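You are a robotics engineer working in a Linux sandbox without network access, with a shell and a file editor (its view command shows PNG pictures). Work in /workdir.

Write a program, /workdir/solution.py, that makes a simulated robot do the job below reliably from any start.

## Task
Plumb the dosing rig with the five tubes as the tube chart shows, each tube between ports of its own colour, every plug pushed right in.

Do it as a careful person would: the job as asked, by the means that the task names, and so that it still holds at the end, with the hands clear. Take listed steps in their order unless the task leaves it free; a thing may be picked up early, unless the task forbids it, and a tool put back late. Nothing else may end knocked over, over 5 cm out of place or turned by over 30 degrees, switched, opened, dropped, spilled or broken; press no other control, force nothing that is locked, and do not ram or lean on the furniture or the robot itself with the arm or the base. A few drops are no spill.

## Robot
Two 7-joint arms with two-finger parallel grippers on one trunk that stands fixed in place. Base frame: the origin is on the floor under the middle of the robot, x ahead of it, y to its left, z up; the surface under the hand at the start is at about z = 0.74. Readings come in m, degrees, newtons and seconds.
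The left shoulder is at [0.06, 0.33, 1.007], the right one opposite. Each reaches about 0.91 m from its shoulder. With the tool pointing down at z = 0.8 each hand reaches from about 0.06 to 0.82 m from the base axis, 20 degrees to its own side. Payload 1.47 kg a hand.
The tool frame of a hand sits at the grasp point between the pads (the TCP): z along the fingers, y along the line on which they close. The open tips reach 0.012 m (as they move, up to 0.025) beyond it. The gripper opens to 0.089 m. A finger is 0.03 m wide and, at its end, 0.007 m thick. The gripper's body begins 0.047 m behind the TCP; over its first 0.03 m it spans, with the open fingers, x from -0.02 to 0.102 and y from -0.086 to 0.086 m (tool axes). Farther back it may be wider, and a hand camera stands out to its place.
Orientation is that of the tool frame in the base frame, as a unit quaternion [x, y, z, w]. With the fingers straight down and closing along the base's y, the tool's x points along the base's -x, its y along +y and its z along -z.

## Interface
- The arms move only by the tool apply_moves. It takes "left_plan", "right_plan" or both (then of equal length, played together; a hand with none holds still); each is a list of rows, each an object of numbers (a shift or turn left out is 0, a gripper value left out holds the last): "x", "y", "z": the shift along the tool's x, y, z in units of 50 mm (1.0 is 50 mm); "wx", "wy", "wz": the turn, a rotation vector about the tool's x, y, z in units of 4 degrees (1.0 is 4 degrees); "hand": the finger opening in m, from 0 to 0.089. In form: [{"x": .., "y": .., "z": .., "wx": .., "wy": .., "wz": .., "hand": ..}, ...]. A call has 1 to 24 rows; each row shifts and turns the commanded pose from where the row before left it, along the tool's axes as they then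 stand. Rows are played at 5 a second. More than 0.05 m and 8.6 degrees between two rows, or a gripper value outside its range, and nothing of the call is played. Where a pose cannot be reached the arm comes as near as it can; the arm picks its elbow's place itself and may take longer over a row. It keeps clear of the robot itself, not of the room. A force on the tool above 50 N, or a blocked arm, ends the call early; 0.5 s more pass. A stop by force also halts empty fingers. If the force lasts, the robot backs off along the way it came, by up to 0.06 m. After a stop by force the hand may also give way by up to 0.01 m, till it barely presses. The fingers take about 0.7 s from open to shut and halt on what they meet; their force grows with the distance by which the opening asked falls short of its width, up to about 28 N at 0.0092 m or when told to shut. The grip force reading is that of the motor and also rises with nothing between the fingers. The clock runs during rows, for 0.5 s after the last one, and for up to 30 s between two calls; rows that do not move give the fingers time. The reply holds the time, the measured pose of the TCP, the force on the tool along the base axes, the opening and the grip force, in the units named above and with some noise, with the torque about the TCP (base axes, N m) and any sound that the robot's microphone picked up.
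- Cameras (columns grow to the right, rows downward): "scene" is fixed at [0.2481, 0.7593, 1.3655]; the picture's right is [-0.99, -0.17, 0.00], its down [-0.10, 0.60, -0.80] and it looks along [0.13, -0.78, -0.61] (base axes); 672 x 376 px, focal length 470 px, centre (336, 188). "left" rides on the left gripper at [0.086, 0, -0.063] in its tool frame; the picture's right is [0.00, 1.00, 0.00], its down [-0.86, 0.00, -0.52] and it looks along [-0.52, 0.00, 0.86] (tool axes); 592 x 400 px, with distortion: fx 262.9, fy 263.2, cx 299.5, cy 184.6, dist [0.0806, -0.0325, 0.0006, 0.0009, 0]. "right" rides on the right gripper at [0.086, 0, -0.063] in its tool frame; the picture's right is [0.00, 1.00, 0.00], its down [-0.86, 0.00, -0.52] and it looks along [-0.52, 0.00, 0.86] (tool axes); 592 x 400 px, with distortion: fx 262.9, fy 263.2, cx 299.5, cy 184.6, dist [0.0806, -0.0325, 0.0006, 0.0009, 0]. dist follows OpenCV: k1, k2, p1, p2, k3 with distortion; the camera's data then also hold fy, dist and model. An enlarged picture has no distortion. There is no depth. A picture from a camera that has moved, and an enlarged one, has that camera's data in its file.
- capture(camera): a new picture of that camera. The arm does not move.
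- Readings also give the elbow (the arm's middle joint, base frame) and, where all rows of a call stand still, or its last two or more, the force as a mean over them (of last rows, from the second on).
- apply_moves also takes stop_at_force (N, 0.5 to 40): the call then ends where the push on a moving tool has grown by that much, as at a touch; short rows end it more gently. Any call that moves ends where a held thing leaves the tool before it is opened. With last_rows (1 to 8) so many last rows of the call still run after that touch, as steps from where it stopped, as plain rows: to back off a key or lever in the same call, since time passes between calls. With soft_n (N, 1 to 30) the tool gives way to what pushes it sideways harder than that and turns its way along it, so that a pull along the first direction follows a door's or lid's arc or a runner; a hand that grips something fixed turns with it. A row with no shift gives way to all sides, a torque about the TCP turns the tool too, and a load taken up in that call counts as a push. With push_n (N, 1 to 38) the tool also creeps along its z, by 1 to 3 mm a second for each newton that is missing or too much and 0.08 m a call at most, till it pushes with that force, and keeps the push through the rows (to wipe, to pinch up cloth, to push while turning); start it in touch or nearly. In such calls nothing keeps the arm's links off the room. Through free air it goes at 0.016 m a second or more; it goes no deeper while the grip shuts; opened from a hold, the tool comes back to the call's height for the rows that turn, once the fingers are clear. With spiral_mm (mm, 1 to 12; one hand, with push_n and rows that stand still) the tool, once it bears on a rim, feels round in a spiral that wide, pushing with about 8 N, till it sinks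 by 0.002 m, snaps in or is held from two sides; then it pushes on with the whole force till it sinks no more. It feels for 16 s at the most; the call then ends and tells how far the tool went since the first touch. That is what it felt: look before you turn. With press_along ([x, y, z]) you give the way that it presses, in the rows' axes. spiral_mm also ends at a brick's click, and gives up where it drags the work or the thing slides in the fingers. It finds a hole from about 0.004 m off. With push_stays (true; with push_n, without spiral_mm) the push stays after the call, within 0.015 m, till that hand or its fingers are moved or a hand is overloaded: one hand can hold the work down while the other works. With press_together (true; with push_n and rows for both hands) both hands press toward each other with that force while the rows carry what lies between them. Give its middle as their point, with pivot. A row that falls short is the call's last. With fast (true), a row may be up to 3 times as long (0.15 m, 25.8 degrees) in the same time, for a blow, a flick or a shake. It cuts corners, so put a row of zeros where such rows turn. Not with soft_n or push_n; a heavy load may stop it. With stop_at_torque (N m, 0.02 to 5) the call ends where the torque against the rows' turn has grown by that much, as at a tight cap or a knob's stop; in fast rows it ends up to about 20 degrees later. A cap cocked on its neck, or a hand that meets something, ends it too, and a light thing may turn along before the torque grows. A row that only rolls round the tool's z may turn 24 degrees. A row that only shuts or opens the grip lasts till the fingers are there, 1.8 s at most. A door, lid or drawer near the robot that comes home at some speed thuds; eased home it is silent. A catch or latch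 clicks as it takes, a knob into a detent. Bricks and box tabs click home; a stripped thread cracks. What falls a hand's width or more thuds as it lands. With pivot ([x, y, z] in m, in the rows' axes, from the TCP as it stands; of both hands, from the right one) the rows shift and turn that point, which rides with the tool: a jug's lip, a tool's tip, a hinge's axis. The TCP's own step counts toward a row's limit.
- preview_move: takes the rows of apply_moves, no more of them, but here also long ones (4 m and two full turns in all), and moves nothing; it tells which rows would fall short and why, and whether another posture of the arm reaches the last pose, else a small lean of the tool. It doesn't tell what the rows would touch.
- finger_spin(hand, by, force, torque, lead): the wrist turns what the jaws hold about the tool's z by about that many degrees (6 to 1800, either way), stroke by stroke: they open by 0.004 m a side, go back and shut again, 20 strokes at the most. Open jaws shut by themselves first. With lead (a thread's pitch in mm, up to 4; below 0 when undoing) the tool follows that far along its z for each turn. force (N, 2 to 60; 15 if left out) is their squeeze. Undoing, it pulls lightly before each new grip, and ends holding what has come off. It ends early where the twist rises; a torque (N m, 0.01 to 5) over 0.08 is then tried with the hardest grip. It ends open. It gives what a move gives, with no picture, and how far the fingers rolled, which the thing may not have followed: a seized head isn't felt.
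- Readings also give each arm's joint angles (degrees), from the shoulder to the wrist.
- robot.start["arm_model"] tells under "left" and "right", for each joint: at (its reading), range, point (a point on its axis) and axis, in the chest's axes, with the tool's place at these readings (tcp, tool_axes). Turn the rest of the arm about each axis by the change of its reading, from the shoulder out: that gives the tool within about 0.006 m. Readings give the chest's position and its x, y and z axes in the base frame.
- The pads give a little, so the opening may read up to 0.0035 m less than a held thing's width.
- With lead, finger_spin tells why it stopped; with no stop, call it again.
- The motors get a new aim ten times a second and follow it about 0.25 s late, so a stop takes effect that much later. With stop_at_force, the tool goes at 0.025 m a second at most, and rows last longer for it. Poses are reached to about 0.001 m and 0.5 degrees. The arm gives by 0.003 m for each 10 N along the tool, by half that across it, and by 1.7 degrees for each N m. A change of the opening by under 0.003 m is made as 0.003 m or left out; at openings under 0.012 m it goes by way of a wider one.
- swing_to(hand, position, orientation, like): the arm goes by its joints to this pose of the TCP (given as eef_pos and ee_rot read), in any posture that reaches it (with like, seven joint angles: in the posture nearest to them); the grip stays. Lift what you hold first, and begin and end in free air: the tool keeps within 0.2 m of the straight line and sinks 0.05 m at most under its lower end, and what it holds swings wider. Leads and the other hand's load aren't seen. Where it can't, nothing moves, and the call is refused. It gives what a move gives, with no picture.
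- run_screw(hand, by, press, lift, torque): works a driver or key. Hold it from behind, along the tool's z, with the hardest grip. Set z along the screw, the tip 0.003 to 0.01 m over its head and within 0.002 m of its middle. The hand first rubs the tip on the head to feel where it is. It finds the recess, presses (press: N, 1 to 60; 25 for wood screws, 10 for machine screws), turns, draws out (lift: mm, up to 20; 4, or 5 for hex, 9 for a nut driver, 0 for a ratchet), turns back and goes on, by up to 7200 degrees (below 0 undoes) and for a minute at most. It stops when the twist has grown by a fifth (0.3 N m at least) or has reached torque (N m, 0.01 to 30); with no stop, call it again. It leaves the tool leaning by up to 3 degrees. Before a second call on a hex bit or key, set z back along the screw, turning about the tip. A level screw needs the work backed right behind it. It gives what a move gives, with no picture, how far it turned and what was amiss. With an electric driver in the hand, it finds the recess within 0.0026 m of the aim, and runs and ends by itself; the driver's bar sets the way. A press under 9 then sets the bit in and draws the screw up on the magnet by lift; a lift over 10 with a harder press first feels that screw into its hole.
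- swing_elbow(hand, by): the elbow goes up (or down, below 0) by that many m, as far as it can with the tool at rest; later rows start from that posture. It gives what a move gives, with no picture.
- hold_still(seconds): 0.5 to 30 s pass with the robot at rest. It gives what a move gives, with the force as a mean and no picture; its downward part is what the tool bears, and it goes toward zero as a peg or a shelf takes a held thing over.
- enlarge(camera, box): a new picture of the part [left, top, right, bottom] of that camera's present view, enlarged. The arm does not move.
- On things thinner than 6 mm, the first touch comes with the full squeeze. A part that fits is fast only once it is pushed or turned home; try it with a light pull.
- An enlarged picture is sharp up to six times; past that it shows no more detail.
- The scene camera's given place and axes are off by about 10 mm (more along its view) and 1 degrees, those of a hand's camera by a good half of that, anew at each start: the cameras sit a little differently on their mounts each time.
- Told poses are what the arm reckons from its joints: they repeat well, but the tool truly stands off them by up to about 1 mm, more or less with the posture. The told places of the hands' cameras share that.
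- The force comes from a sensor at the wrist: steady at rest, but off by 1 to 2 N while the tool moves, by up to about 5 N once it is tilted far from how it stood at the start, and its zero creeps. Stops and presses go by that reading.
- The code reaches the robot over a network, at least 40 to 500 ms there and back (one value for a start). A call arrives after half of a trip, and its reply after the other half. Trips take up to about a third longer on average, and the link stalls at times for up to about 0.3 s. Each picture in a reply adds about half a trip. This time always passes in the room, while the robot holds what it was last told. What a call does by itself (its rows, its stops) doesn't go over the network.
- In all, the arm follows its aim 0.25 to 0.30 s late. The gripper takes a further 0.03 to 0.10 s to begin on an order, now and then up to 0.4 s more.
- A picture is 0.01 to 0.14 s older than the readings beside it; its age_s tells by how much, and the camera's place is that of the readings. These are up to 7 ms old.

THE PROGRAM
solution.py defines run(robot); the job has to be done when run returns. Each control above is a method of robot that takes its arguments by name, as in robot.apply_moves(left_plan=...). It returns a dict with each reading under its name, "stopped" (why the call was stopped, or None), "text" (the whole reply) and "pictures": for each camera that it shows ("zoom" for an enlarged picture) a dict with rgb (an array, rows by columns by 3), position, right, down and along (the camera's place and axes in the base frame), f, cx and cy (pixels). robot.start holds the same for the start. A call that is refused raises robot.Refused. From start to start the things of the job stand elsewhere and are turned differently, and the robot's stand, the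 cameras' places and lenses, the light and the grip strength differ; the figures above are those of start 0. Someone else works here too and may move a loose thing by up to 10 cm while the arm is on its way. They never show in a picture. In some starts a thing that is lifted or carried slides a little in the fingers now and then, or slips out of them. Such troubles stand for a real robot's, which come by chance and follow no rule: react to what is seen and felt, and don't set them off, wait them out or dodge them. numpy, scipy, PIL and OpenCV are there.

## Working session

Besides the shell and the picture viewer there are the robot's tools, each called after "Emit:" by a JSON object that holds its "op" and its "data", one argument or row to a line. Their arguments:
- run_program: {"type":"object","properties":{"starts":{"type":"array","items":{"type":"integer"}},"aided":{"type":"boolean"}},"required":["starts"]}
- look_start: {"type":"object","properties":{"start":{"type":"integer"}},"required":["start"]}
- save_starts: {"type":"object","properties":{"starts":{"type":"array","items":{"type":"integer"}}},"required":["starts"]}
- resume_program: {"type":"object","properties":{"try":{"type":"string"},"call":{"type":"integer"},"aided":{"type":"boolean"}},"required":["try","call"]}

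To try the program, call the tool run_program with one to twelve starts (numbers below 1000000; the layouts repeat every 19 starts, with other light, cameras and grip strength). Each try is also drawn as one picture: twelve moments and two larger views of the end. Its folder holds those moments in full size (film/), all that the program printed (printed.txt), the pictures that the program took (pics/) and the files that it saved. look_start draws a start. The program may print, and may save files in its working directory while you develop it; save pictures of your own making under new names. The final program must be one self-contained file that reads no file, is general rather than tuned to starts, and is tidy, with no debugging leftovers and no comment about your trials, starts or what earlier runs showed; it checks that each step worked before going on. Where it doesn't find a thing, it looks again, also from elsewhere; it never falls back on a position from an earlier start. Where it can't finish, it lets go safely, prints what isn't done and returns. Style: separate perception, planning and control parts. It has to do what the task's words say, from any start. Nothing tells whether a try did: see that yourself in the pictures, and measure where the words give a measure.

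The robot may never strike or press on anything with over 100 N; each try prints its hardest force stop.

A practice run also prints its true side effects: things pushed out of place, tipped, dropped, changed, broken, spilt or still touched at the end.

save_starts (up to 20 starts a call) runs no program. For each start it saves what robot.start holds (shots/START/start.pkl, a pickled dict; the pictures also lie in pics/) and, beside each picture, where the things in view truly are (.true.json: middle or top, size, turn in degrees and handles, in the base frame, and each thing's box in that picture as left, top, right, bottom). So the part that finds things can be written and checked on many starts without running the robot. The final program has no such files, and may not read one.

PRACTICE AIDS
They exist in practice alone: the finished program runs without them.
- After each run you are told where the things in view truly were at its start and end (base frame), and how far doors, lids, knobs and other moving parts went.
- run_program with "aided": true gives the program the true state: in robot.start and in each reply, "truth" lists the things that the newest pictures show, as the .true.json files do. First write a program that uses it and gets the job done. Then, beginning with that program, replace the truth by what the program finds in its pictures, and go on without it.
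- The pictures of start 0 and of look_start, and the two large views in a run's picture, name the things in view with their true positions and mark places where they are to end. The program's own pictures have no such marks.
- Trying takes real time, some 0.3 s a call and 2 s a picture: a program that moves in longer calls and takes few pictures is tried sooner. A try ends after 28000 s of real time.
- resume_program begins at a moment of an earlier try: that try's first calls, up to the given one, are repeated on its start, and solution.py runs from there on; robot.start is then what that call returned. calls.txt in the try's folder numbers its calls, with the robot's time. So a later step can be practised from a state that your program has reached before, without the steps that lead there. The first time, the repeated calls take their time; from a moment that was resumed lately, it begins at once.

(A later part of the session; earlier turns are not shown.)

```bash
cd /workdir && cat src/p4.py src/dbg.py dev/notes.py
```

```text
# ======================================================================================
# The job
# ======================================================================================

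# Camera stations as (eye, target, the picture's down) in the rig's frame, for the left hand;
# the right hand's are mirrored about the middle of the row.
CALIBRATION_STATIONS = (
    ((-0.08, 0.10, 0.27), (0.02, 0.06, 0.05), (1.0, 0.0, 0.0)),
    ((-0.03, -0.02, 0.26), (-0.02, 0.12, 0.05), (0.0, 1.0, 0.0)),
    ((0.02, 0.08, 0.26), (-0.05, 0.08, 0.05), (-1.0, 0.0, 0.0)),
    ((-0.03, 0.20, 0.26), (-0.02, 0.08, 0.05), (0.0, -1.0, 0.0)),
)
SURVEY_STATIONS = (
    ((-0.02, 0.13, 0.38), (-0.13, 0.13, 0.0), (-1.0, 0.0, 0.0)),
    ((-0.19, 0.16, 0.37), (-0.12, 0.15, 0.0), (1.0, 0.0, 0.0)),
)
SEARCH_STATIONS = (
    ((-0.20, 0.05, 0.25), (-0.10, 0.08, 0.0), (1.0, 0.0, 0.0)),
    ((-0.13, 0.30, 0.33), (-0.10, 0.28, 0.0), (1.0, 0.0, 0.0)),
    ((-0.02, 0.22, 0.30), (-0.05, 0.18, 0.0), (-1.0, 0.0, 0.0)),
)
MOST_STEPS = 24
PORT_GROUPS = (("left", (0, 1, 2)), ("left", (3, 4, 5)), ("right", (6, 7, 8, 9)))


def tour(hands, hand, stations):
    """(posture, picture) from those of some stations that a hand can get to."""
    rig, stops = hands.room.rig, []
    mirror, middle = np.array([1.0, SIDE[hand], 1.0]), np.array([0.0, -0.04, 0.0])
    for eye, target, picture_down in stations:
        with tolerating("a view was left out"):
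            hands.point_camera(hand, rig.place(middle + mirror * eye), rig.place(middle + mirror * target),
                               rig.direction(mirror * picture_down))
            stops.append((hands.joints(hand), hands.look(hand)))
    return stops


def find_rig(hands):
    """Find the rig, then view it with each hand turned several ways to calibrate the cameras.

    Returns the postures and pictures of the first survey.
    """
    views = [hands.view(hand, hands.robot.start["pictures"][hand]) for hand in HANDS]
    rig = calibrate(views)
    for x, hand in itertools.product((0.52, 0.62, 0.42), HANDS):
        if rig is None:
            with tolerating("a view was left out"):
                hands.point_camera(hand, np.array([x - 0.12, 0.1 * SIDE[hand], 1.10]), np.array([x, 0.0, 0.79]),
                                   np.array([1.0, 0.0, 0.0]))
                views.append(hands.look(hand))
                rig = calibrate(views)
    if rig is None:
        raise Setback("the rig is not in sight")
    hands.room.rig, stops = rig, []
    for hand in HANDS:
        with tolerating("an arm was left where it is"):
            hands.park(other_hand(hand))
        views += [view for _, view in tour(hands, hand, CALIBRATION_STATIONS)]
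        stops += tour(hands, hand, SURVEY_STATIONS)
    hands.room.rig = calibrate(views + [view for _, view in stops]) or rig
    return stops


def survey_again(hands, stops):
    """New pictures from the postures of the first survey, whose corrections they take over."""
    views = []
    for hand in sorted(HANDS, key=hands.parked):
        own = [(q, view) for q, view in stops if view.hand == hand]
        for q, first in sorted(own, key=lambda stop: np.abs(stop[0] - hands.joints(hand)).max()):
            with tolerating("a view was left out"):
                hands.park(other_hand(hand))
                hands.travel(hand, q)
                hands.grip(hand, WIDE_OPEN)
                views.append(hands.look(hand))
                views[-1].set_mount(first.mount)
    return views


def inspect(hands, ports):
    """Look closely at some ports from the front."""
    rig = hands.room.rig
    for hand, group in PORT_GROUPS:
        if set(group) & set(ports):
            middle = PORT_PLACE[list(group)].mean(0)
            with tolerating("a view was left out"):
                hands.point_camera(hand, rig.place(middle + (-0.22, 0.0, 0.16)),
                                   rig.place(middle + (-0.02, 0.0, 0.0)), rig.direction((1.0, 0.0, 0.0)))
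                for port in sorted(set(group) & set(ports)):
                    check_port(hands, hand, port)


def take_stock(hands, views):
    """Bring the room up to date from survey pictures, and look further where they leave doubt."""
    room, ports = hands.room, range(len(PORTS))
    room.show(survey_plugs(views, room.rig, room.gaps))
    noted = set(room.gaps)
    doubtful = [port for port in ports if shows_filled(views, room.rig, port) != (port in noted)]
    inspect(hands, ports if len(noted) == len(PORTS) else doubtful)
    if noted != set(room.gaps):
        room.show(survey_plugs(views, room.rig, room.gaps))
    if len(room.plugs) < len(PORTS) or any(plug.partner is None for plug in room.plugs):
        for hand in sorted(HANDS, key=hands.parked):
            views = views + [view for _, view in tour(hands, hand, SEARCH_STATIONS)]
        room.show(survey_plugs(views, room.rig, room.gaps))
    note_survey(hands, views)


def left_to_do(room):
    """What keeps the rig from being plumbed, in words."""
    return [f"{PORT_NAME[port]} has no plug" if port not in room.gaps else f"the plug in {PORT_NAME[port]} stands out"
            for port in range(len(PORTS)) if room.gaps.get(port, np.inf) > PROUD]


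def plumb(hands):
    """Survey and take the next step, until all plugs are home or no step is left."""
    room, mishaps, pressed = hands.room, [], []
    stops = find_rig(hands)
    take_stock(hands, [view for _, view in stops])
    for _ in range(MOST_STEPS):
        proud = [port for port, gap in room.gaps.items() if gap > PROUD and pressed.count(port) < 3]
        transfer = None if proud else choose_transfer(room, mishaps)
        if not proud and transfer is None:
            return
        try:
            if proud:
                pressed.append(proud[0])
                print("press", proud)
                press_again(hands, proud[0])
            else:
                note_transfer(hands, transfer)
                run_transfer(hands, transfer)
        except Setback as setback:
            print("setback:", setback)
            mishaps += [transfer] if transfer else []
        clear_hands(hands)
        take_stock(hands, survey_again(hands, stops))


def run(robot):
    hands = Hands(robot)
    with tolerating("the job was given up"):
        plumb(hands)
    clear_hands(hands)
    for hand in HANDS:
        with tolerating("an arm was left where it is"):
            hands.park(hand)
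    undone = left_to_do(hands.room)
    print("not done: " + "; ".join(undone) if undone else "all ten plugs are home")

# ---- development wrapper
import pickle, time, traceback, builtins
np.set_printoptions(precision=4, suppress=True, linewidth=220)
LOG = []; SURVEYS = []; SPY = None
def print(*a, file=None, **k):
    if file is None and SPY is not None: builtins.print('>>', *a, file=SPY.trace, flush=True)
    if file is not None or VERBOSE or not str(a[0]).startswith(' '): builtins.print(*a, file=file, **k)
VERBOSE = False
class _Spy:
    def __init__(s, robot):
        s.r = robot; s.start = robot.start; s.Refused = robot.Refused; s.n = 0; s.last = robot.start; s.t0 = time.time()
        s.trace = open('trace.txt', 'w')
    def __getattr__(s, name):
        def f(**kw):
            t = time.time()
            try: r = getattr(s.r, name)(**kw)
            except s.Refused as e:
                print('REFUSED', name, e, file=s.trace); raise
            s.n += 1
            if name in ('capture', 'enlarge'):
                p = dict(list(r['pictures'].values())[0]); p['rgb'] = cv2.imencode('.png', np.ascontiguousarray(p['rgb']))[1]
                LOG.append(dict(n=s.n, cam=kw['camera'], pic=p, box=kw.get('box'), truth=r.get('truth'), read={k: v for k, v in s.last.items() if k not in ('pictures', 'truth', 'arm_model')}))
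                print(s.n, name, kw, 'view', len(LOG) - 1, file=s.trace, flush=True)
            elif 't' in r:
                s.last = r; h = s.h = kw.get('hand') or ('left' if 'left_plan' in kw else 'right' if 'right_plan' in kw else s.h)
                ex = [l.replace('the force on the tool changed by as much as was asked; the commanded pose now', 'touch').replace('tool went since the first touch', '')[:70] for l in r['text'].split('\n') if not l.startswith(('left_', 'right_', 'chest', 't:')) and 'joints allow' not in l]
                print(s.n, name[:5], h[0], 't', r['t'], 'w%.0f+%.1f' % (t - s.t0, time.time() - t), r[h + '_eef_pos'], 'q', np.round(r[h + '_joint angles']).astype(int).tolist(), 'F', r[h + '_wrist_force'], *(['M', r[h + '_ft_torque']] if 'pivot' in kw or name == 'hold_still' else []), 'o', r[h + '_opening'], {k: v for k, v in kw.items() if k in ('stop_at_force', 'push_n', 'spiral_mm')} or '', ex or '', file=s.trace, flush=True)
            return r
        return f
_view = Hands.view
def _v(self, hand, picture):
    v = _view(self, hand, picture); v.log_id = len(LOG) - 1
    if LOG and 'gains' not in LOG[-1] and LOG[-1]['cam'] == hand: LOG[-1].update(gains=v.gains, mount=v.mount)
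    return v
Hands.view = _v
_search = search_plug
def search_plug(views, plug, spread, **k):
    r = _search(views, plug, spread, **k)
    if k.get('count') != 64:
        LOG[-1]['fit'] = (plug.colour, plug.centre, plug.axis, r.centre, r.axis, r.match)
        ts = [np.array(t['centre']) - r.at(0.003) for t in LOG[-1]['truth'] or [] if t['name'] == plug.colour + ' tube plug']
        print('     fit m%.2f' % r.match, 'moved', ((r.centre - plug.centre) * 1e3).round(1), '%.1f deg' % np.degrees(angle_between(r.axis, plug.axis)), 'axis', r.axis.round(3), 'truth', (min(ts, key=np.linalg.norm) * 1e3).round(1) if ts else '', file=SPY.trace)
    return r
_ring = measure_ring
def measure_ring(view, port, place, reach=0.006):
    r = _ring(view, port, place, reach)
    if reach == 0.004: print('     ring', None if r is None else ((r - place) * 1e3).round(1), file=SPY.trace)
    return r
_run = run
def run(robot):
    global SPY
    SPY = _Spy(robot)
    try: _run(SPY)
    finally:
        pickle.dump(LOG, open('log.pkl', 'wb')); pickle.dump(SURVEYS, open('surveys.pkl', 'wb'))
        print('calls', SPY.n, 'wall %.0f' % (time.time() - SPY.t0), 'cpu %.0f' % time.process_time())

MOST_STEPS=16
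def _last_truth():
    seen={}
    for e in LOG[-4:]:
        for t in e['truth'] or []:
            if t['name'].endswith('tube plug'): seen[t['name'],tuple(np.round(t['centre'],2))]=t
    return list(seen.values())
def note_survey(hands,views):
    rig=hands.room.rig; P=hands.room.plugs; T=_last_truth()
    SURVEYS.append(dict(rig=(rig.pose,rig.mounts),gains=hands.gains,gaps=dict(hands.room.gaps),ids=[v.log_id for v in views],mounts=[v.mount for v in views]))
    print('SURVEY',len(SURVEYS)-1,[v.log_id for v in views],'n',len(P),'in',sorted(p.port for p in P if p.port is not None),file=SPY.trace)
    for p in P:
        ts=[t for t in T if t['name'].startswith(p.colour)]
        d=min([np.array(t['centre'])-p.at(0.003) for t in ts],key=np.linalg.norm)*1e3 if ts else np.zeros(3)
        print('     ',p.colour[:4],rig.local(p.centre).round(3),p.axis.round(2),'m%.2f'%p.match,'err',d.round(0),'port',p.port,'->',P.index(p.partner) if p.partner else None,'%.2f'%getattr(p,'score',0),file=SPY.trace)
def note_transfer(hands,T):
    rig=hands.room.rig
    s='%s %s %s dip %d -> %d cost %.1f grip %.1f sl %d az %d'%(T.hand[0],T.plug.colour[0],rig.local(T.plug.centre).round(2),np.degrees(np.arcsin(-T.plug.axis[2])),T.port,T.cost,T.grip.cost,np.degrees(T.grip.slant).round(),np.degrees(np.arcsin(T.front[1])).round())
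    print('TRANSFER',s,T.info,file=SPY.trace,flush=True)
```

```bash
cd /workdir && cat src/p1.py src/p1b.py
```

```text
# ======================================================================================
# Perception
# ======================================================================================

class View:
    """One picture of a hand's camera. `gains` balance its colours, `mount` corrects its told place."""

    def __init__(self, picture, hand, opening, gains=1.0, mount=np.zeros(6)):
        self.hand, self.opening = hand, opening
        self.rgb = np.asarray(picture["rgb"])[:, :, :3]
        self.gains = np.float32(gains)
        self.height, self.width = self.rgb.shape[:2]
        self.told_position = np.array(picture["position"], float)
        axes = np.array([picture["right"], picture["down"], picture["along"]], float).T
        self.told_axes = Rotation.from_matrix(axes).as_matrix()
        self.focal = np.array([picture["f"], picture.get("fy", picture["f"])], float)
        self.centre = np.array([picture["cx"], picture["cy"]], float)
        self.dist = np.array(picture.get("dist", np.zeros(5)), float)
        self._maps = {}
        self.set_mount(mount)

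    def set_mount(self, mount):
        self.mount = mount
        self.position = self.told_position + self.told_axes @ mount[:3]
        self.axes = self.told_axes @ turn(mount[3:])

    def project(self, points):
        """Pixels of base-frame points; what lies behind or far aside lands off the picture."""
        local = (np.asarray(points) - self.position) @ self.axes
        xy = np.clip(local[..., :2] / np.maximum(local[..., 2:], 1e-3), -3.0, 3.0)
        x, y = xy[..., 0], xy[..., 1]
        r2 = np.minimum(x * x + y * y, 2.2)
        k1, k2, p1, p2, k3 = self.dist
        radial = 1 + r2 * (k1 + r2 * (k2 + r2 * k3))
        u = x * radial + 2 * p1 * x * y + p2 * (r2 + 2 * x * x)
        v = y * radial + 2 * p2 * x * y + p1 * (r2 + 2 * y * y)
        return np.stack([u, v], -1) * self.focal + self.centre

    def rays(self, pixels):
        pixels = np.asarray(pixels, float)
        flat = ((pixels - self.centre) / self.focal).reshape(-1, 1, 2)
        xy = cv2.undistortPoints(flat, np.eye(3), self.dist).reshape(-1, 2)
        return unit(np.c_[xy, np.ones(len(xy))] @ self.axes.T).reshape(pixels.shape[:-1] + (3,))

    def on_level(self, pixels, z):
        rays = self.rays(pixels)
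        return self.position + rays * (z - self.position[2]) / np.minimum(rays[..., 2:], -1e-3)

    def shows(self, pixels, border=0.0):
        u, v = pixels[..., 0], pixels[..., 1]
        return ((u >= border) & (v >= border)
                & (u <= self.width - 1 - border) & (v <= self.height - 1 - border))

    def pixel_size(self, point):
        """Length that one pixel covers at a point."""
        return max(float((point - self.position) @ self.axes[:, 2]), 0.02) / self.focal[0]

    def _map(self, key, make):
        if key not in self._maps:
            self._maps[key] = make()
        return self._maps[key]

    def tint(self, colour):
        """How strongly each pixel has a tube colour: about 0 for the bench, 1 for a plug."""
        def make():
            r, g, b = np.moveaxis(cv2.GaussianBlur(self.rgb * self.gains, (0, 0), 0.6), -1, 0)
            total = r + g + b + 30.0
            if colour == "green":
                return (g - 0.75 * r - 0.25 * b) / total / 0.24
            if colour == "blue":
                return ((b - r) / total + 0.09) / 0.33
            return ((np.minimum(r, g) - b) / total - 0.075) / 0.20
        return self._map(("tint", colour), make)

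    def solid_tint(self, colour):
        """The tint pressed into 0 (not that colour) to 1 (plainly that colour)."""
        return self._map(("solid", colour), lambda: np.clip((self.tint(colour) - 0.15) / 0.6, 0, 1))

    def unhidden(self):
        """1 where the picture shows the room, 0 where it shows the hand's own fingers."""
        def make():
            fingers = finger_outline(self.opening)
            pixels = self.project(self.told_position + (fingers - CAMERA_PLACE) @ CAMERA_AXES @ self.told_axes.T)
            mask = np.ones(self.rgb.shape[:2], np.float32)
            for side in (fingers[:, 1] < 0, fingers[:, 1] > 0):
                cv2.fillConvexPoly(mask, cv2.convexHull(np.int32(pixels[side])), 0.0)
            return cv2.erode(mask, np.ones((5, 5)))
        return self._map("unhidden", make)

    @staticmethod
    def sample(image, pixels):
        """Values of a map at pixels; 0 off the picture."""
        return map_coordinates(image, [pixels[..., 1], pixels[..., 0]], order=1)


def colour_gains(view):
    """Gains that give the bench, which fills much of a first picture, its usual colour."""
    bench = np.array([(x, y, TABLE_Z) for x in np.arange(0.30, 0.50, 0.01) for y in np.arange(-0.4, 0.4, 0.01)])
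    pixels = view.project(bench)
    columns, rows = np.int32(pixels[view.sample(view.unhidden(), pixels) > 0.99]).T
    colours = view.rgb[rows, columns] + 0.5
    ratios = colours / colours[:, 1:2]
    likely = (np.abs(np.log(ratios / BENCH_COLOUR)) < 0.22).all(1) & (colours[:, 1] > 50) & (colours[:, 0] < 250)
    return BENCH_COLOUR / np.median(ratios[likely], axis=0) if likely.sum() > 50 else np.ones(3)


def meet(origins, rays):
    """The point nearest to all of some rays."""
    planes = np.eye(3) - rays[:, :, None] * rays[:, None, :]
    return np.linalg.solve(planes.sum(0) + 1e-9 * np.eye(3), np.einsum("nij,nj->i", planes, origins))


# ---------------------------------------------------------------------------- the rig

def ring_marks(view):
    """(colour, pixel) of every coloured ring in a picture."""
    marks = []
    for colour, level in itertools.product(COLOURS, (0.25, 0.45)):
        mask = (view.tint(colour) > level).astype(np.uint8)
        contours, tree = cv2.findContours(mask, cv2.RETR_CCOMP, cv2.CHAIN_APPROX_NONE)
        for contour, links in zip(contours, [] if tree is None else tree[0]):
            if links[3] < 0 or len(contour) < 14:
                continue
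            centre, (minor, major), _ = cv2.fitEllipse(contour)
            size = major * view.pixel_size(view.on_level(centre, TABLE_Z + 0.06))
            fresh = all(c != colour or np.hypot(*(p - centre)) > 3 for c, p in marks)
            if minor > 0.45 * major and 0.012 < size < 0.028 and fresh:
                marks.append((colour, np.array(centre)))
    return marks


def rig_points(pose, local):
    """Base-frame places of rig-frame points, for a rig pose (x, y, z, yaw)."""
    return np.asarray(local) @ turn(UP * pose[3]).T + pose[:3]


def guess_rig(view):
    """The rig pose that explains most ring marks in a picture, or None if too few ports agree."""
    labels, places = [], []
    for (colour, pixel), port in itertools.product(ring_marks(view), range(len(PORTS))):
        if PORT_COLOUR[port] == colour:
            labels.append(port)
            places.append(view.on_level(pixel, TABLE_Z + PORT_PLACE[port, 2]))
    if not labels:
        return None
    labels, places = np.array(labels), np.array(places)
    best_score, best = 0.0, None
    for yaw in np.radians(np.arange(-40, 40.1, 1.0)):
        origins = places - PORT_PLACE[labels] @ turn(UP * yaw).T
        near = np.exp(-0.5 * (np.linalg.norm(origins[:, None] - origins, axis=-1) / 0.007) ** 2)
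        scores = sum(near[:, labels == port].max(1) for port in set(labels))
        k = int(np.argmax(scores))
        if scores[k] > best_score:
            best_score, best = scores[k], np.r_[near[k] @ origins / near[k].sum(), yaw]
    return best if best_score > 5.5 else None


def measure_ring(view, port, place, reach=0.006):
    """Middle of a port's ring in the level plane through `place`, or None.

    The ring is picked up along spokes from its expected middle, so part of it may be hidden.
    """
    angles = np.linspace(0, 2 * np.pi, 48, endpoint=False)
    spokes = np.c_[np.cos(angles), np.sin(angles), np.zeros(48)]
    tint = view.tint(PORT_COLOUR[port])

    def tint_at(points):
        return np.clip(view.sample(tint, view.project(points)), -0.2, 1.0)

    steps = np.arange(-reach, reach + 1e-6, 0.001)
    middles = place + np.array([(x, y, 0.0) for x in steps for y in steps])
    on, inner, outer = (tint_at(middles[:, None] + (RING_RADIUS + d) * spokes[::2])
                        for d in (0.0, -0.0032, 0.0032))
    middle = middles[np.argmax(np.clip(on - np.maximum(inner, outer), 0, 0.5).sum(1))]
    radius = RING_RADIUS
    offsets = np.linspace(-0.0034, 0.0034, 35)
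    for _ in range(2):
        points = middle + (radius + offsets)[None, :, None] * spokes[:, None]
        profile = tint_at(points)
        floor = np.maximum(profile[:, :2].mean(1), profile[:, -2:].mean(1))
        peak = profile.max(1) - floor
        weight = np.clip(profile - (floor + 0.35 * peak)[:, None], 0, None)
        found = radius + (weight @ offsets) / np.maximum(weight.sum(1), 1e-9)
        good = (peak > max(0.15, 0.55 * np.percentile(peak, 85))) & view.shows(view.project(points)).all(1)
        design = np.c_[spokes[:, :2], np.ones(48)]
        for limit in (0.0012, 0.0006, 0.0004):
            if good.sum() < 20:
                return None
            fit = np.linalg.lstsq(design[good], found[good], rcond=None)[0]
            good &= np.abs(design @ fit - found) < limit
        middle, radius = middle + [fit[0], fit[1], 0.0], fit[2]
    return middle if good.sum() >= 20 and abs(radius / RING_RADIUS - 1) < 0.12 else None



@dataclass
class Rig:
    """Where the rig stands, and the camera mount corrections found along with it."""
    pose: np.ndarray
    mounts: dict

    def place(self, local):
        return rig_points(self.pose, local)

    def local(self, points):
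        return (np.asarray(points) - self.pose[:3]) @ turn(UP * self.pose[3])

    def direction(self, local):
        return turn(UP * self.pose[3]) @ np.asarray(local, float)

    def port(self, port):
        return self.place(PORT_PLACE[port])

    def distance(self, points, boxes=RIG_BOXES):
        """Distance of points to the solid parts on the bench; below 0 inside them."""
        local = self.local(points)[..., None, :]
        outside = np.maximum(boxes[:, 0] - local, local - boxes[:, 1])
        return (np.linalg.norm(np.maximum(outside, 0), axis=-1) + np.minimum(outside.max(-1), 0)).min(-1)


def ring_sightings(view, pose, reach):
    """(port, pixel) of the rings that a picture shows near where a rig pose puts them."""
    sightings = []
    for port, place in enumerate(rig_points(pose, PORT_PLACE)):
        if view.shows(view.project(place)) and unit(view.position - place)[2] > 0.45:
            middle = measure_ring(view, port, place, reach)
            if middle is not None:
                sightings.append((port, view.project(middle)))
    return sightings


def calibrate(views):
    """Fit the rig's pose and both camera mounts to the rings in some pictures, or return None.

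    The arm stands a little off its told pose in every posture, so each picture also gets a
    small correction of its own, which it keeps.
    """
    guesses = [guess_rig(view) for view in views]
    known = [guess for guess in guesses if guess is not None]
    if not known:
        return None
    seen = [[] if guess is None else ring_sightings(view, guess, 0.008) for view, guess in zip(views, guesses)]
    spread = np.r_[0.01, 0.01, 0.01, np.tile([0.005] * 3 + [0.008] * 3, 2),
                   np.tile([0.0008] * 3 + [0.003] * 3, len(views))]

    def unpack(x):
        values = x * spread
        mounts = dict(zip(HANDS, values[3:15].reshape(2, 6)))
        for view, own in zip(views, values[15:].reshape(-1, 6)):
            view.set_mount(mounts[view.hand] + own)
        return Rig(np.array([values[0], values[1], TABLE_Z, values[2]]), mounts)

    def misfit(x):
        places = unpack(x).place(PORT_PLACE)
        errors = np.concatenate([(view.project(places[[port for port, _ in found]]) - [pixel for _, pixel in found]).ravel()
                                 for view, found in zip(views, seen) if found]) / 0.25
        return np.r_[x[3:], errors / (1 + (errors / 3) ** 2) ** 0.25]

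    x = np.r_[np.median(known, axis=0)[[0, 1, 3]] / spread[:3], np.zeros(len(spread) - 3)]
    for _ in range(2):
        if sum(map(len, seen)) < 8:
            return None
        x = least_squares(misfit, x, max_nfev=12).x
        seen = [ring_sightings(view, unpack(x).pose, 0.003) for view in views]
    if sum(map(len, seen)) < 8 or np.median(np.abs(misfit(x)[len(x) - 3:])) > 2.0:
        return None
    return unpack(x)
```

```bash
cd /workdir && cat src/p1c.py
```

```text
# ---------------------------------------------------------------------------- plugs

@dataclass(eq=False)
class Plug:
    """A plug: the middle of its body, and its axis toward the spigot."""
    colour: str
    centre: np.ndarray
    axis: np.ndarray
    match: float = 0.0              # how well the pictures show it, up to 1
    port: int = None                # the port it stands in
    partner: "Plug" = None          # the plug at the tube's other end
    tube: np.ndarray = None         # points along the tube, from this end
    covered: np.ndarray = None      # for each of them, whether something lies on it

    def at(self, along):
        return self.centre + np.multiply.outer(along, self.axis)


def contour_table():
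    """Where a plug's colour ends, as seen from one side. Each row holds a point (along, radius,
    angle from the eye's side), the way out of the colour (along, radially), and the range of
    cosines between the axis and the way to the eye in which that edge shows."""
    rows = []
    rim, body = BODY_HALF - 0.0003, BODY_RADIUS - 0.0002
    for side in (-1, 1):
        rows += [(along, body, side * np.pi / 2, 0, 1, -1, 1) for along in np.linspace(-0.010, 0.010, 4)]
        for angle, end in itertools.product(side * np.array([0.45, 0.8, 1.15]), (-1, 1)):
            rows.append((end * rim, body - 0.0003, angle, 0.7 * end, 0.7, *sorted((0, -end))))
            rows.append((end * rim, body - 0.0003, np.pi - angle, 0.7 * end, 0.7, *sorted((0, end))))
        rows += [(-BODY_HALF, COLLAR_RADIUS[0], side * angle, -0.7, -0.7, -1, -0.2) for angle in (0.3, 0.9)]
        rows += [(-BODY_HALF - back, COLLAR_RADIUS[0] - 0.175 * back, side * np.pi / 2, 0, -1, -1, -0.65)
                 for back in (0.0015, 0.0035)]
        rows.append((COLLAR_END, TUBE_RADIUS, side * 0.3, 0.7, 0.7, -1, 0.3))
    return np.array(rows).T


CONTOUR = contour_table()
# The pads mirror the sides of a held plug, and the foot of a seated one merges with the port's ring.
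HELD_CONTOUR = CONTOUR[:, (CONTOUR[1] < 0.006) | (np.abs(np.sin(CONTOUR[2])) < 0.8)]
HELD_CONTOUR[1] *= 0.97                                 # in the fingers' shade the colour ends a little sooner
SEATED_CONTOUR = CONTOUR[:, CONTOUR[0] < 0.0]


def plug_match(view, colour, centres, axes, band, contour=CONTOUR):
    """How well a picture shows plugs at some poses: near 1 for a good fit, 0 for none."""
    def tint_at(points):
        return view.sample(view.solid_tint(colour), view.project(points))

    along, radius, angle, out_along, out_radially, low, high = contour
    sight = unit(view.position - centres)
    lateral = unit(np.cross(axes, sight))
    radial = np.sin(angle)[:, None] * lateral[:, None] + np.cos(angle)[:, None] * np.cross(lateral, axes)[:, None]
    cosine = np.sum(axes * sight, 1, keepdims=True)
    shown = (cosine >= low) & (cosine <= high)
    pixels, outward = (view.project(centres[:, None] + (along + d * out_along)[:, None] * axes[:, None]
                                    + (radius + d * out_radially)[:, None] * radial) for d in (0.0, band))
    step = outward - pixels
    contrast = sum(np.sign(-d) * view.sample(view.solid_tint(colour), pixels + d * step) for d in (-1, -0.4, 0.4, 1))
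    edge = 0.5 * (contrast * shown).sum(1) / shown.sum(1)

    line = tint_at(centres[:, None] + np.array([-0.031, -0.027, -0.019, -0.0175, -0.005, 0.0, 0.005, 0.023, 0.027,
                                                0.031])[:, None] * axes[:, None])
    side_on = np.clip(2.5 * (0.9 - np.abs(cosine[:, 0])), 0, 1)
    ends = 0.2 * (line[:, :2].mean(1) - line[:, 7:].mean(1)) - 0.15 * line[:, 2:4].mean(1)
    return np.clip((1 - 0.15 * side_on) * edge + side_on * ends - 0.3 * (1 - line[:, 4:7].min(1)), 0, None)


def witnesses(views, point):
    """Those of some survey pictures that have a point in free view."""
    return [view for view in views if view.shows(view.project(point), 8)
            and view.sample(view.unhidden(), view.project(point[None]))[0] > 0.99]


def lowest_allowed(axes):
    """Height of the middle of a plug that rests on the bench with its axis so."""
    dip, level = -axes[..., 2], np.hypot(axes[..., 0], axes[..., 1])
    return TABLE_Z + np.maximum(SPIGOT_END * dip + SPIGOT_RADIUS * level,
                                BODY_HALF * np.abs(dip) + BODY_RADIUS * level)


def search_plug(views, plug, spread, trust=0.004, rounds=10, count=120, contour=CONTOUR):
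    """The pose near a guess that fits some pictures best.

    Each row of `spread` is a way in which the guess may be off: a shift and a change of the
    axis. `trust` is the match that it costs to be off by one such row.
    """
    random = np.random.default_rng(0)
    mean, shape = np.zeros(len(spread)), np.eye(len(spread))
    finest = [max(0.0004, 1.3 * view.pixel_size(plug.centre)) for view in views]
    for step in range(rounds):
        x = mean + random.normal(size=(count, len(spread))) @ shape
        centres, axes = plug.centre + x @ spread[:, :3], unit(plug.axis + x @ spread[:, 3:])
        band = 0.0025 * 0.72 ** step
        match = np.mean([plug_match(view, plug.colour, centres, axes, max(band, least), contour)
                         for view, least in zip(views, finest)], 0)
        sunk = np.clip(lowest_allowed(axes) - 0.0005 - centres[:, 2], 0, 0.01) * (centres[:, 2] > TABLE_Z)
        rearing = np.clip(axes[:, 2] - 0.25, 0, None)
        best = np.argsort(trust * (x * x).sum(1) + 30 * sunk + 0.5 * rearing - match)[:count // 8]
        shape = np.linalg.cholesky(0.8 * np.cov(x[best].T) + 0.2 * shape.T @ shape).T
        mean = x[best].mean(0)
    return Plug(plug.colour, plug.centre + mean @ spread[:, :3], unit(plug.axis + mean @ spread[:, 3:]),
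                float(match[best].mean()))


def pose_spread(shifts, tilts):
    """A spread for search_plug, from rows of shifts and rows of changes of the axis."""
    return block_diag(np.array(shifts), np.array(tilts))


def body_marks(view, colour):
    """Pixels in the middle of coloured patches that are as thick as a plug's body."""
    mask = cv2.morphologyEx(np.uint8(view.tint(colour) > 0.45), cv2.MORPH_CLOSE, np.ones((2, 2)))
    depth = cv2.GaussianBlur(cv2.distanceTransform(mask, cv2.DIST_L2, 5), (0, 0), 1.5)
    rows, columns = np.nonzero((depth >= cv2.dilate(depth, np.ones((7, 7)))) & (depth > 1.8))
    marks = []
    for pixel, half_width in zip(np.c_[columns, rows], depth[rows, columns]):
        if 0.0032 < half_width * view.pixel_size(view.on_level(pixel, TABLE_Z)) < 0.014:
            marks.append(pixel)
    return np.array(marks, float).reshape(-1, 2)


def plug_candidates(views, colour, rig):
    """Places where two pictures agree on a plug's body, or one shows it on the bench."""
    marks = [body_marks(view, colour) for view in views]
    places, lines = [], []
    for view, pixels in zip(views, marks):
        for pixel in pixels:
            lines.append((view, view.rays(pixel)))
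            places.append(view.on_level(pixel, TABLE_Z + BODY_RADIUS))
    crossings = []
    for (first, ray), (second, other) in itertools.combinations(lines, 2):
        gap = abs(unit(np.cross(ray, other)) @ (first.position - second.position))
        if first is not second and gap < 0.005:
            crossings.append(meet(np.array([first.position, second.position]), np.array([ray, other])))
    kept = []
    for place in crossings + places:
        x, y, z = rig.local(place)
        if (-0.34 < x < 0.12 and -0.6 < y < 0.5 and z < 0.16 and (z > 0.0 or x < BENCH_EDGE and z > -0.08)
                and rig.distance(place, RIG_BOXES[:8]) > 0.002
                and all(np.linalg.norm(place - other) > 0.005 for other in kept)):
            kept.append(place)
    return kept


DIRECTIONS = np.array([(np.cos(dip) * np.cos(a), np.cos(dip) * np.sin(a), -np.sin(dip))
                       for dip, count in zip(np.radians([-20, 0, 20, 40, 60, 80]), (12, 24, 20, 16, 12, 4))
                       for a in np.arange(count) * 2 * np.pi / count])


def find_loose_plugs(views, colour, rig, known, most):
    """Up to `most` plugs of a colour, apart from some known ones."""
    guesses = []
    for place in plug_candidates(views, colour, rig):
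        seen = witnesses(views, place)
        if seen and all(np.linalg.norm(place - plug.centre) > 0.012 for plug in known):
            centres = np.tile(place, (len(DIRECTIONS), 1))
            match = np.mean([plug_match(view, colour, centres, DIRECTIONS, 0.003) for view in seen], 0)
            guesses.append(Plug(colour, place, DIRECTIONS[np.argmax(match)], match.max()))
    found = []
    for guess in sorted(guesses, key=lambda plug: -plug.match)[:30]:
        if guess.match > 0.15 and all(np.linalg.norm(guess.centre - plug.centre) > 0.012 or plug.match < 0.55
                                      for plug in found):
            seen = witnesses(views, guess.centre)
            shifts = np.diag([0.003, 0.003, 0.003 if len(seen) > 1 else 0.0005])
            tries = [search_plug(seen, Plug(colour, guess.centre, axis),
                                 pose_spread(shifts, 0.25 * np.array(across(axis))), rounds=7, count=64)
                     for axis in (guess.axis, guess.axis * [-1, -1, 1])]
            found.append(max(tries, key=lambda plug: plug.match))
            found[-1].match *= 1.0 if len(seen) > 1 else 0.7
    plugs = []
    for plug in sorted(found, key=lambda plug: -plug.match):
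        if plug.match > 0.35 and all(np.linalg.norm(plug.centre - other.centre) > 0.0135 for other in known + plugs):
            plugs.append(plug)
    return plugs[:most]


def shows_filled(views, rig, port):
    """Whether the blank disc in a port's ring has the plug's colour from every side."""
    angles = np.linspace(0, 2 * np.pi, 24, endpoint=False)
    circle = rig.port(port) + 0.0056 * np.c_[np.cos(angles), np.sin(angles), np.zeros(24)]
    shares = []
    for view in witnesses(views, rig.port(port)):
        tints = {colour: view.sample(view.solid_tint(colour), view.project(circle)) for colour in COLOURS}
        own, other = tints.pop(PORT_COLOUR[port]).mean(), np.max(list(tints.values()), 0).mean()
        if other < 0.6:
            shares.append(own / max(own, 1 - other))
    return min(shares, default=0.0) > 0.27


def seated_plug(rig, port, gap=0.0):
    return Plug(PORT_COLOUR[port], rig.port(port) + (BODY_HALF + gap) * UP, -UP, 1.0, port)


def measure_gap(view, rig, port):
    """How far a close picture shows a plug standing out of its port, or None if it shows no plug.

    The near half of the port's ring, which the plug leaves in view, serves as the reference.
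    """
    toward = unit((view.position - rig.port(port)) * [1, 1, 0])
    spokes = turn(np.outer(np.linspace(-1.4, 1.4, 15), UP)) @ toward
    steps = np.linspace(-0.005, 0.005, 35)
    shifts = np.array([(x, y, 0.0) for x in steps for y in steps])
    edge = sum(np.sign(-d) * view.sample(view.solid_tint(PORT_COLOUR[port]),
                                         view.project(rig.port(port) + shifts[:, None] + (RING_EDGE + d) * spokes))
               for d in (-0.0012, -0.0005, 0.0005, 0.0012))
    home = seated_plug(rig, port).centre + shifts[np.argmax(edge.sum(1))]
    aside = np.cross(UP, toward)
    plug = search_plug([view], Plug(PORT_COLOUR[port], home + 0.003 * UP, -UP),
                       pose_spread([0.003 * UP, 0.0006 * aside], [0.02 * aside]), contour=SEATED_CONTOUR)
    return float(plug.centre[2] - home[2]) if plug.match > 0.3 else None


def measure_held(view, guess, axes):
    """A plug between the pads of a hand with some tool axes; it may have slid along them."""
    x, y, z = axes.T
    fits = [search_plug([view], guess, pose_spread([slide * x, 0.0008 * y, slide * z],
                                                   [tilt * np.cross(y, guess.axis), 0.004 * y]),
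                        trust=0.01, rounds=14, count=200, contour=HELD_CONTOUR)
            for slide, tilt in ((0.002, 0.03), (0.005, 0.15))]
    return fits[1] if fits[1].match > fits[0].match + 0.04 else fits[0]


# ---------------------------------------------------------------------------- tubes

TRACE_STEP = 0.006


def tube_evidence(view, colour):
    """Per pixel: above 0 on a tube of a colour, most along its middle; 0 if hidden; else below."""
    own = view.solid_tint(colour)
    other = np.max([view.solid_tint(c) for c in COLOURS if c != colour], 0)
    middle = cv2.GaussianBlur(own, (0, 0), 1.0) + 0.5 * cv2.GaussianBlur(own, (0, 0), 2.5)
    return (np.minimum(middle, 1.0) - 0.5 * (1 - other)) * view.unhidden()


def trace_tube(evidence, first, last, rig, width=140):
    """The likeliest course of a tube between two plugs and its mean score; a beam search."""
    random = np.random.default_rng(0)
    steps = round(TUBE_LENGTH / TRACE_STEP)
    paths, headings, scores = first.at([COLLAR_END])[None], -first.axis[None], np.zeros(1)
    goal = last.at(COLLAR_END)
    best_score, best = -np.inf, None
    for step in range(1, steps + 2):
        parents = np.repeat(np.arange(len(paths)), max(8, 8 * width // len(paths)))
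        wobble = random.normal(size=(len(parents), 3)) * random.choice([0.08, 0.25], (len(parents), 1))
        points = paths[parents, -1] + TRACE_STEP * unit(headings[parents] + wobble)
        on_bench = rig.local(points)[:, 0] > BENCH_EDGE
        points[on_bench, 2] = np.maximum(points[on_bench, 2], TABLE_Z + TUBE_RADIUS)
        heading = unit(points - paths[parents, -1])
        gain = sum(view.sample(image, view.project(points)) for view, image in evidence) / 3
        score = scores[parents] + gain - 4.0 * np.sum((heading - headings[parents]) ** 2, 1)
        distance = np.linalg.norm(points - goal, axis=1)
        if step >= steps - 1:
            final = (score - (distance / 0.004) ** 2 - 3.0 * np.sum((heading - last.axis) ** 2, 1)) / step
            k = int(np.argmax(final))
            if final[k] > best_score:
                best_score, best = final[k], np.vstack([paths[parents[k]], points[k]])
        late = np.clip(distance - (steps + 1 - step) * TRACE_STEP, 0, None)
        order = np.argsort((late / 0.003) ** 2 - score)
        cells = np.round(points[order] / 0.0015).astype(np.int64) @ [1 << 40, 1 << 20, 1]
        keep = order[np.sort(np.unique(cells, return_index=True)[1])[:width]]
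        paths = np.concatenate([paths[parents[keep]], points[keep, None]], 1)
        headings, scores = heading[keep], score[keep]
    return best, float(best_score)


def link_plugs(views, plugs, rig, complete):
    """Trace the tubes between plugs of one colour and pair the plugs by them.

    If the plugs are `complete`, a tube that is hard to trace still joins the two that are left.
    """
    evidence = [(view, tube_evidence(view, plugs[0].colour)) for view in views]
    links = []
    for first, last in itertools.combinations(plugs, 2):
        if np.linalg.norm(first.at(COLLAR_END) - last.at(COLLAR_END)) < TUBE_LENGTH + 0.01:
            links.append((first, last, *trace_tube(evidence, first, last, rig)))
    choices = [[]] + [[link] for link in links]
    choices += [pair for pair in itertools.combinations(links, 2) if len({*pair[0][:2], *pair[1][:2]}) == 4]
    for first, last, tube, score in max(choices, key=lambda c: sum(link[3] + 0.5 * complete for link in c)):
        first.partner, first.tube = last, tube
        last.partner, last.tube = first, tube[::-1]
        first.score = last.score = score
    return links


def mark_covers(views, plugs):
    """Note where something of another colour lies on each tube."""
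    for plug in plugs:
        if plug.tube is not None:
            votes = 0.0
            for view in views:
                pixels = view.project(plug.tube)
                tints = {c: view.sample(view.solid_tint(c), pixels) for c in COLOURS}
                own = tints.pop(plug.colour)
                votes = votes + np.max(list(tints.values()), 0) - own
            plug.covered = votes > 0.0


def survey_plugs(views, rig, gaps):
    """Every plug that some survey pictures show, with its tube. `gaps` tells the filled ports."""
    plugs = []
    for colour in COLOURS:
        count = PORT_COLOUR.count(colour)
        found = [seated_plug(rig, port, gap) for port, gap in gaps.items() if PORT_COLOUR[port] == colour]
        if len(found) < count:
            found += find_loose_plugs(views, colour, rig, found, count - len(found))
        if found:
            link_plugs(views, found, rig, len(found) == count)
        plugs += found
    mark_covers(views, plugs)
    return plugs
```

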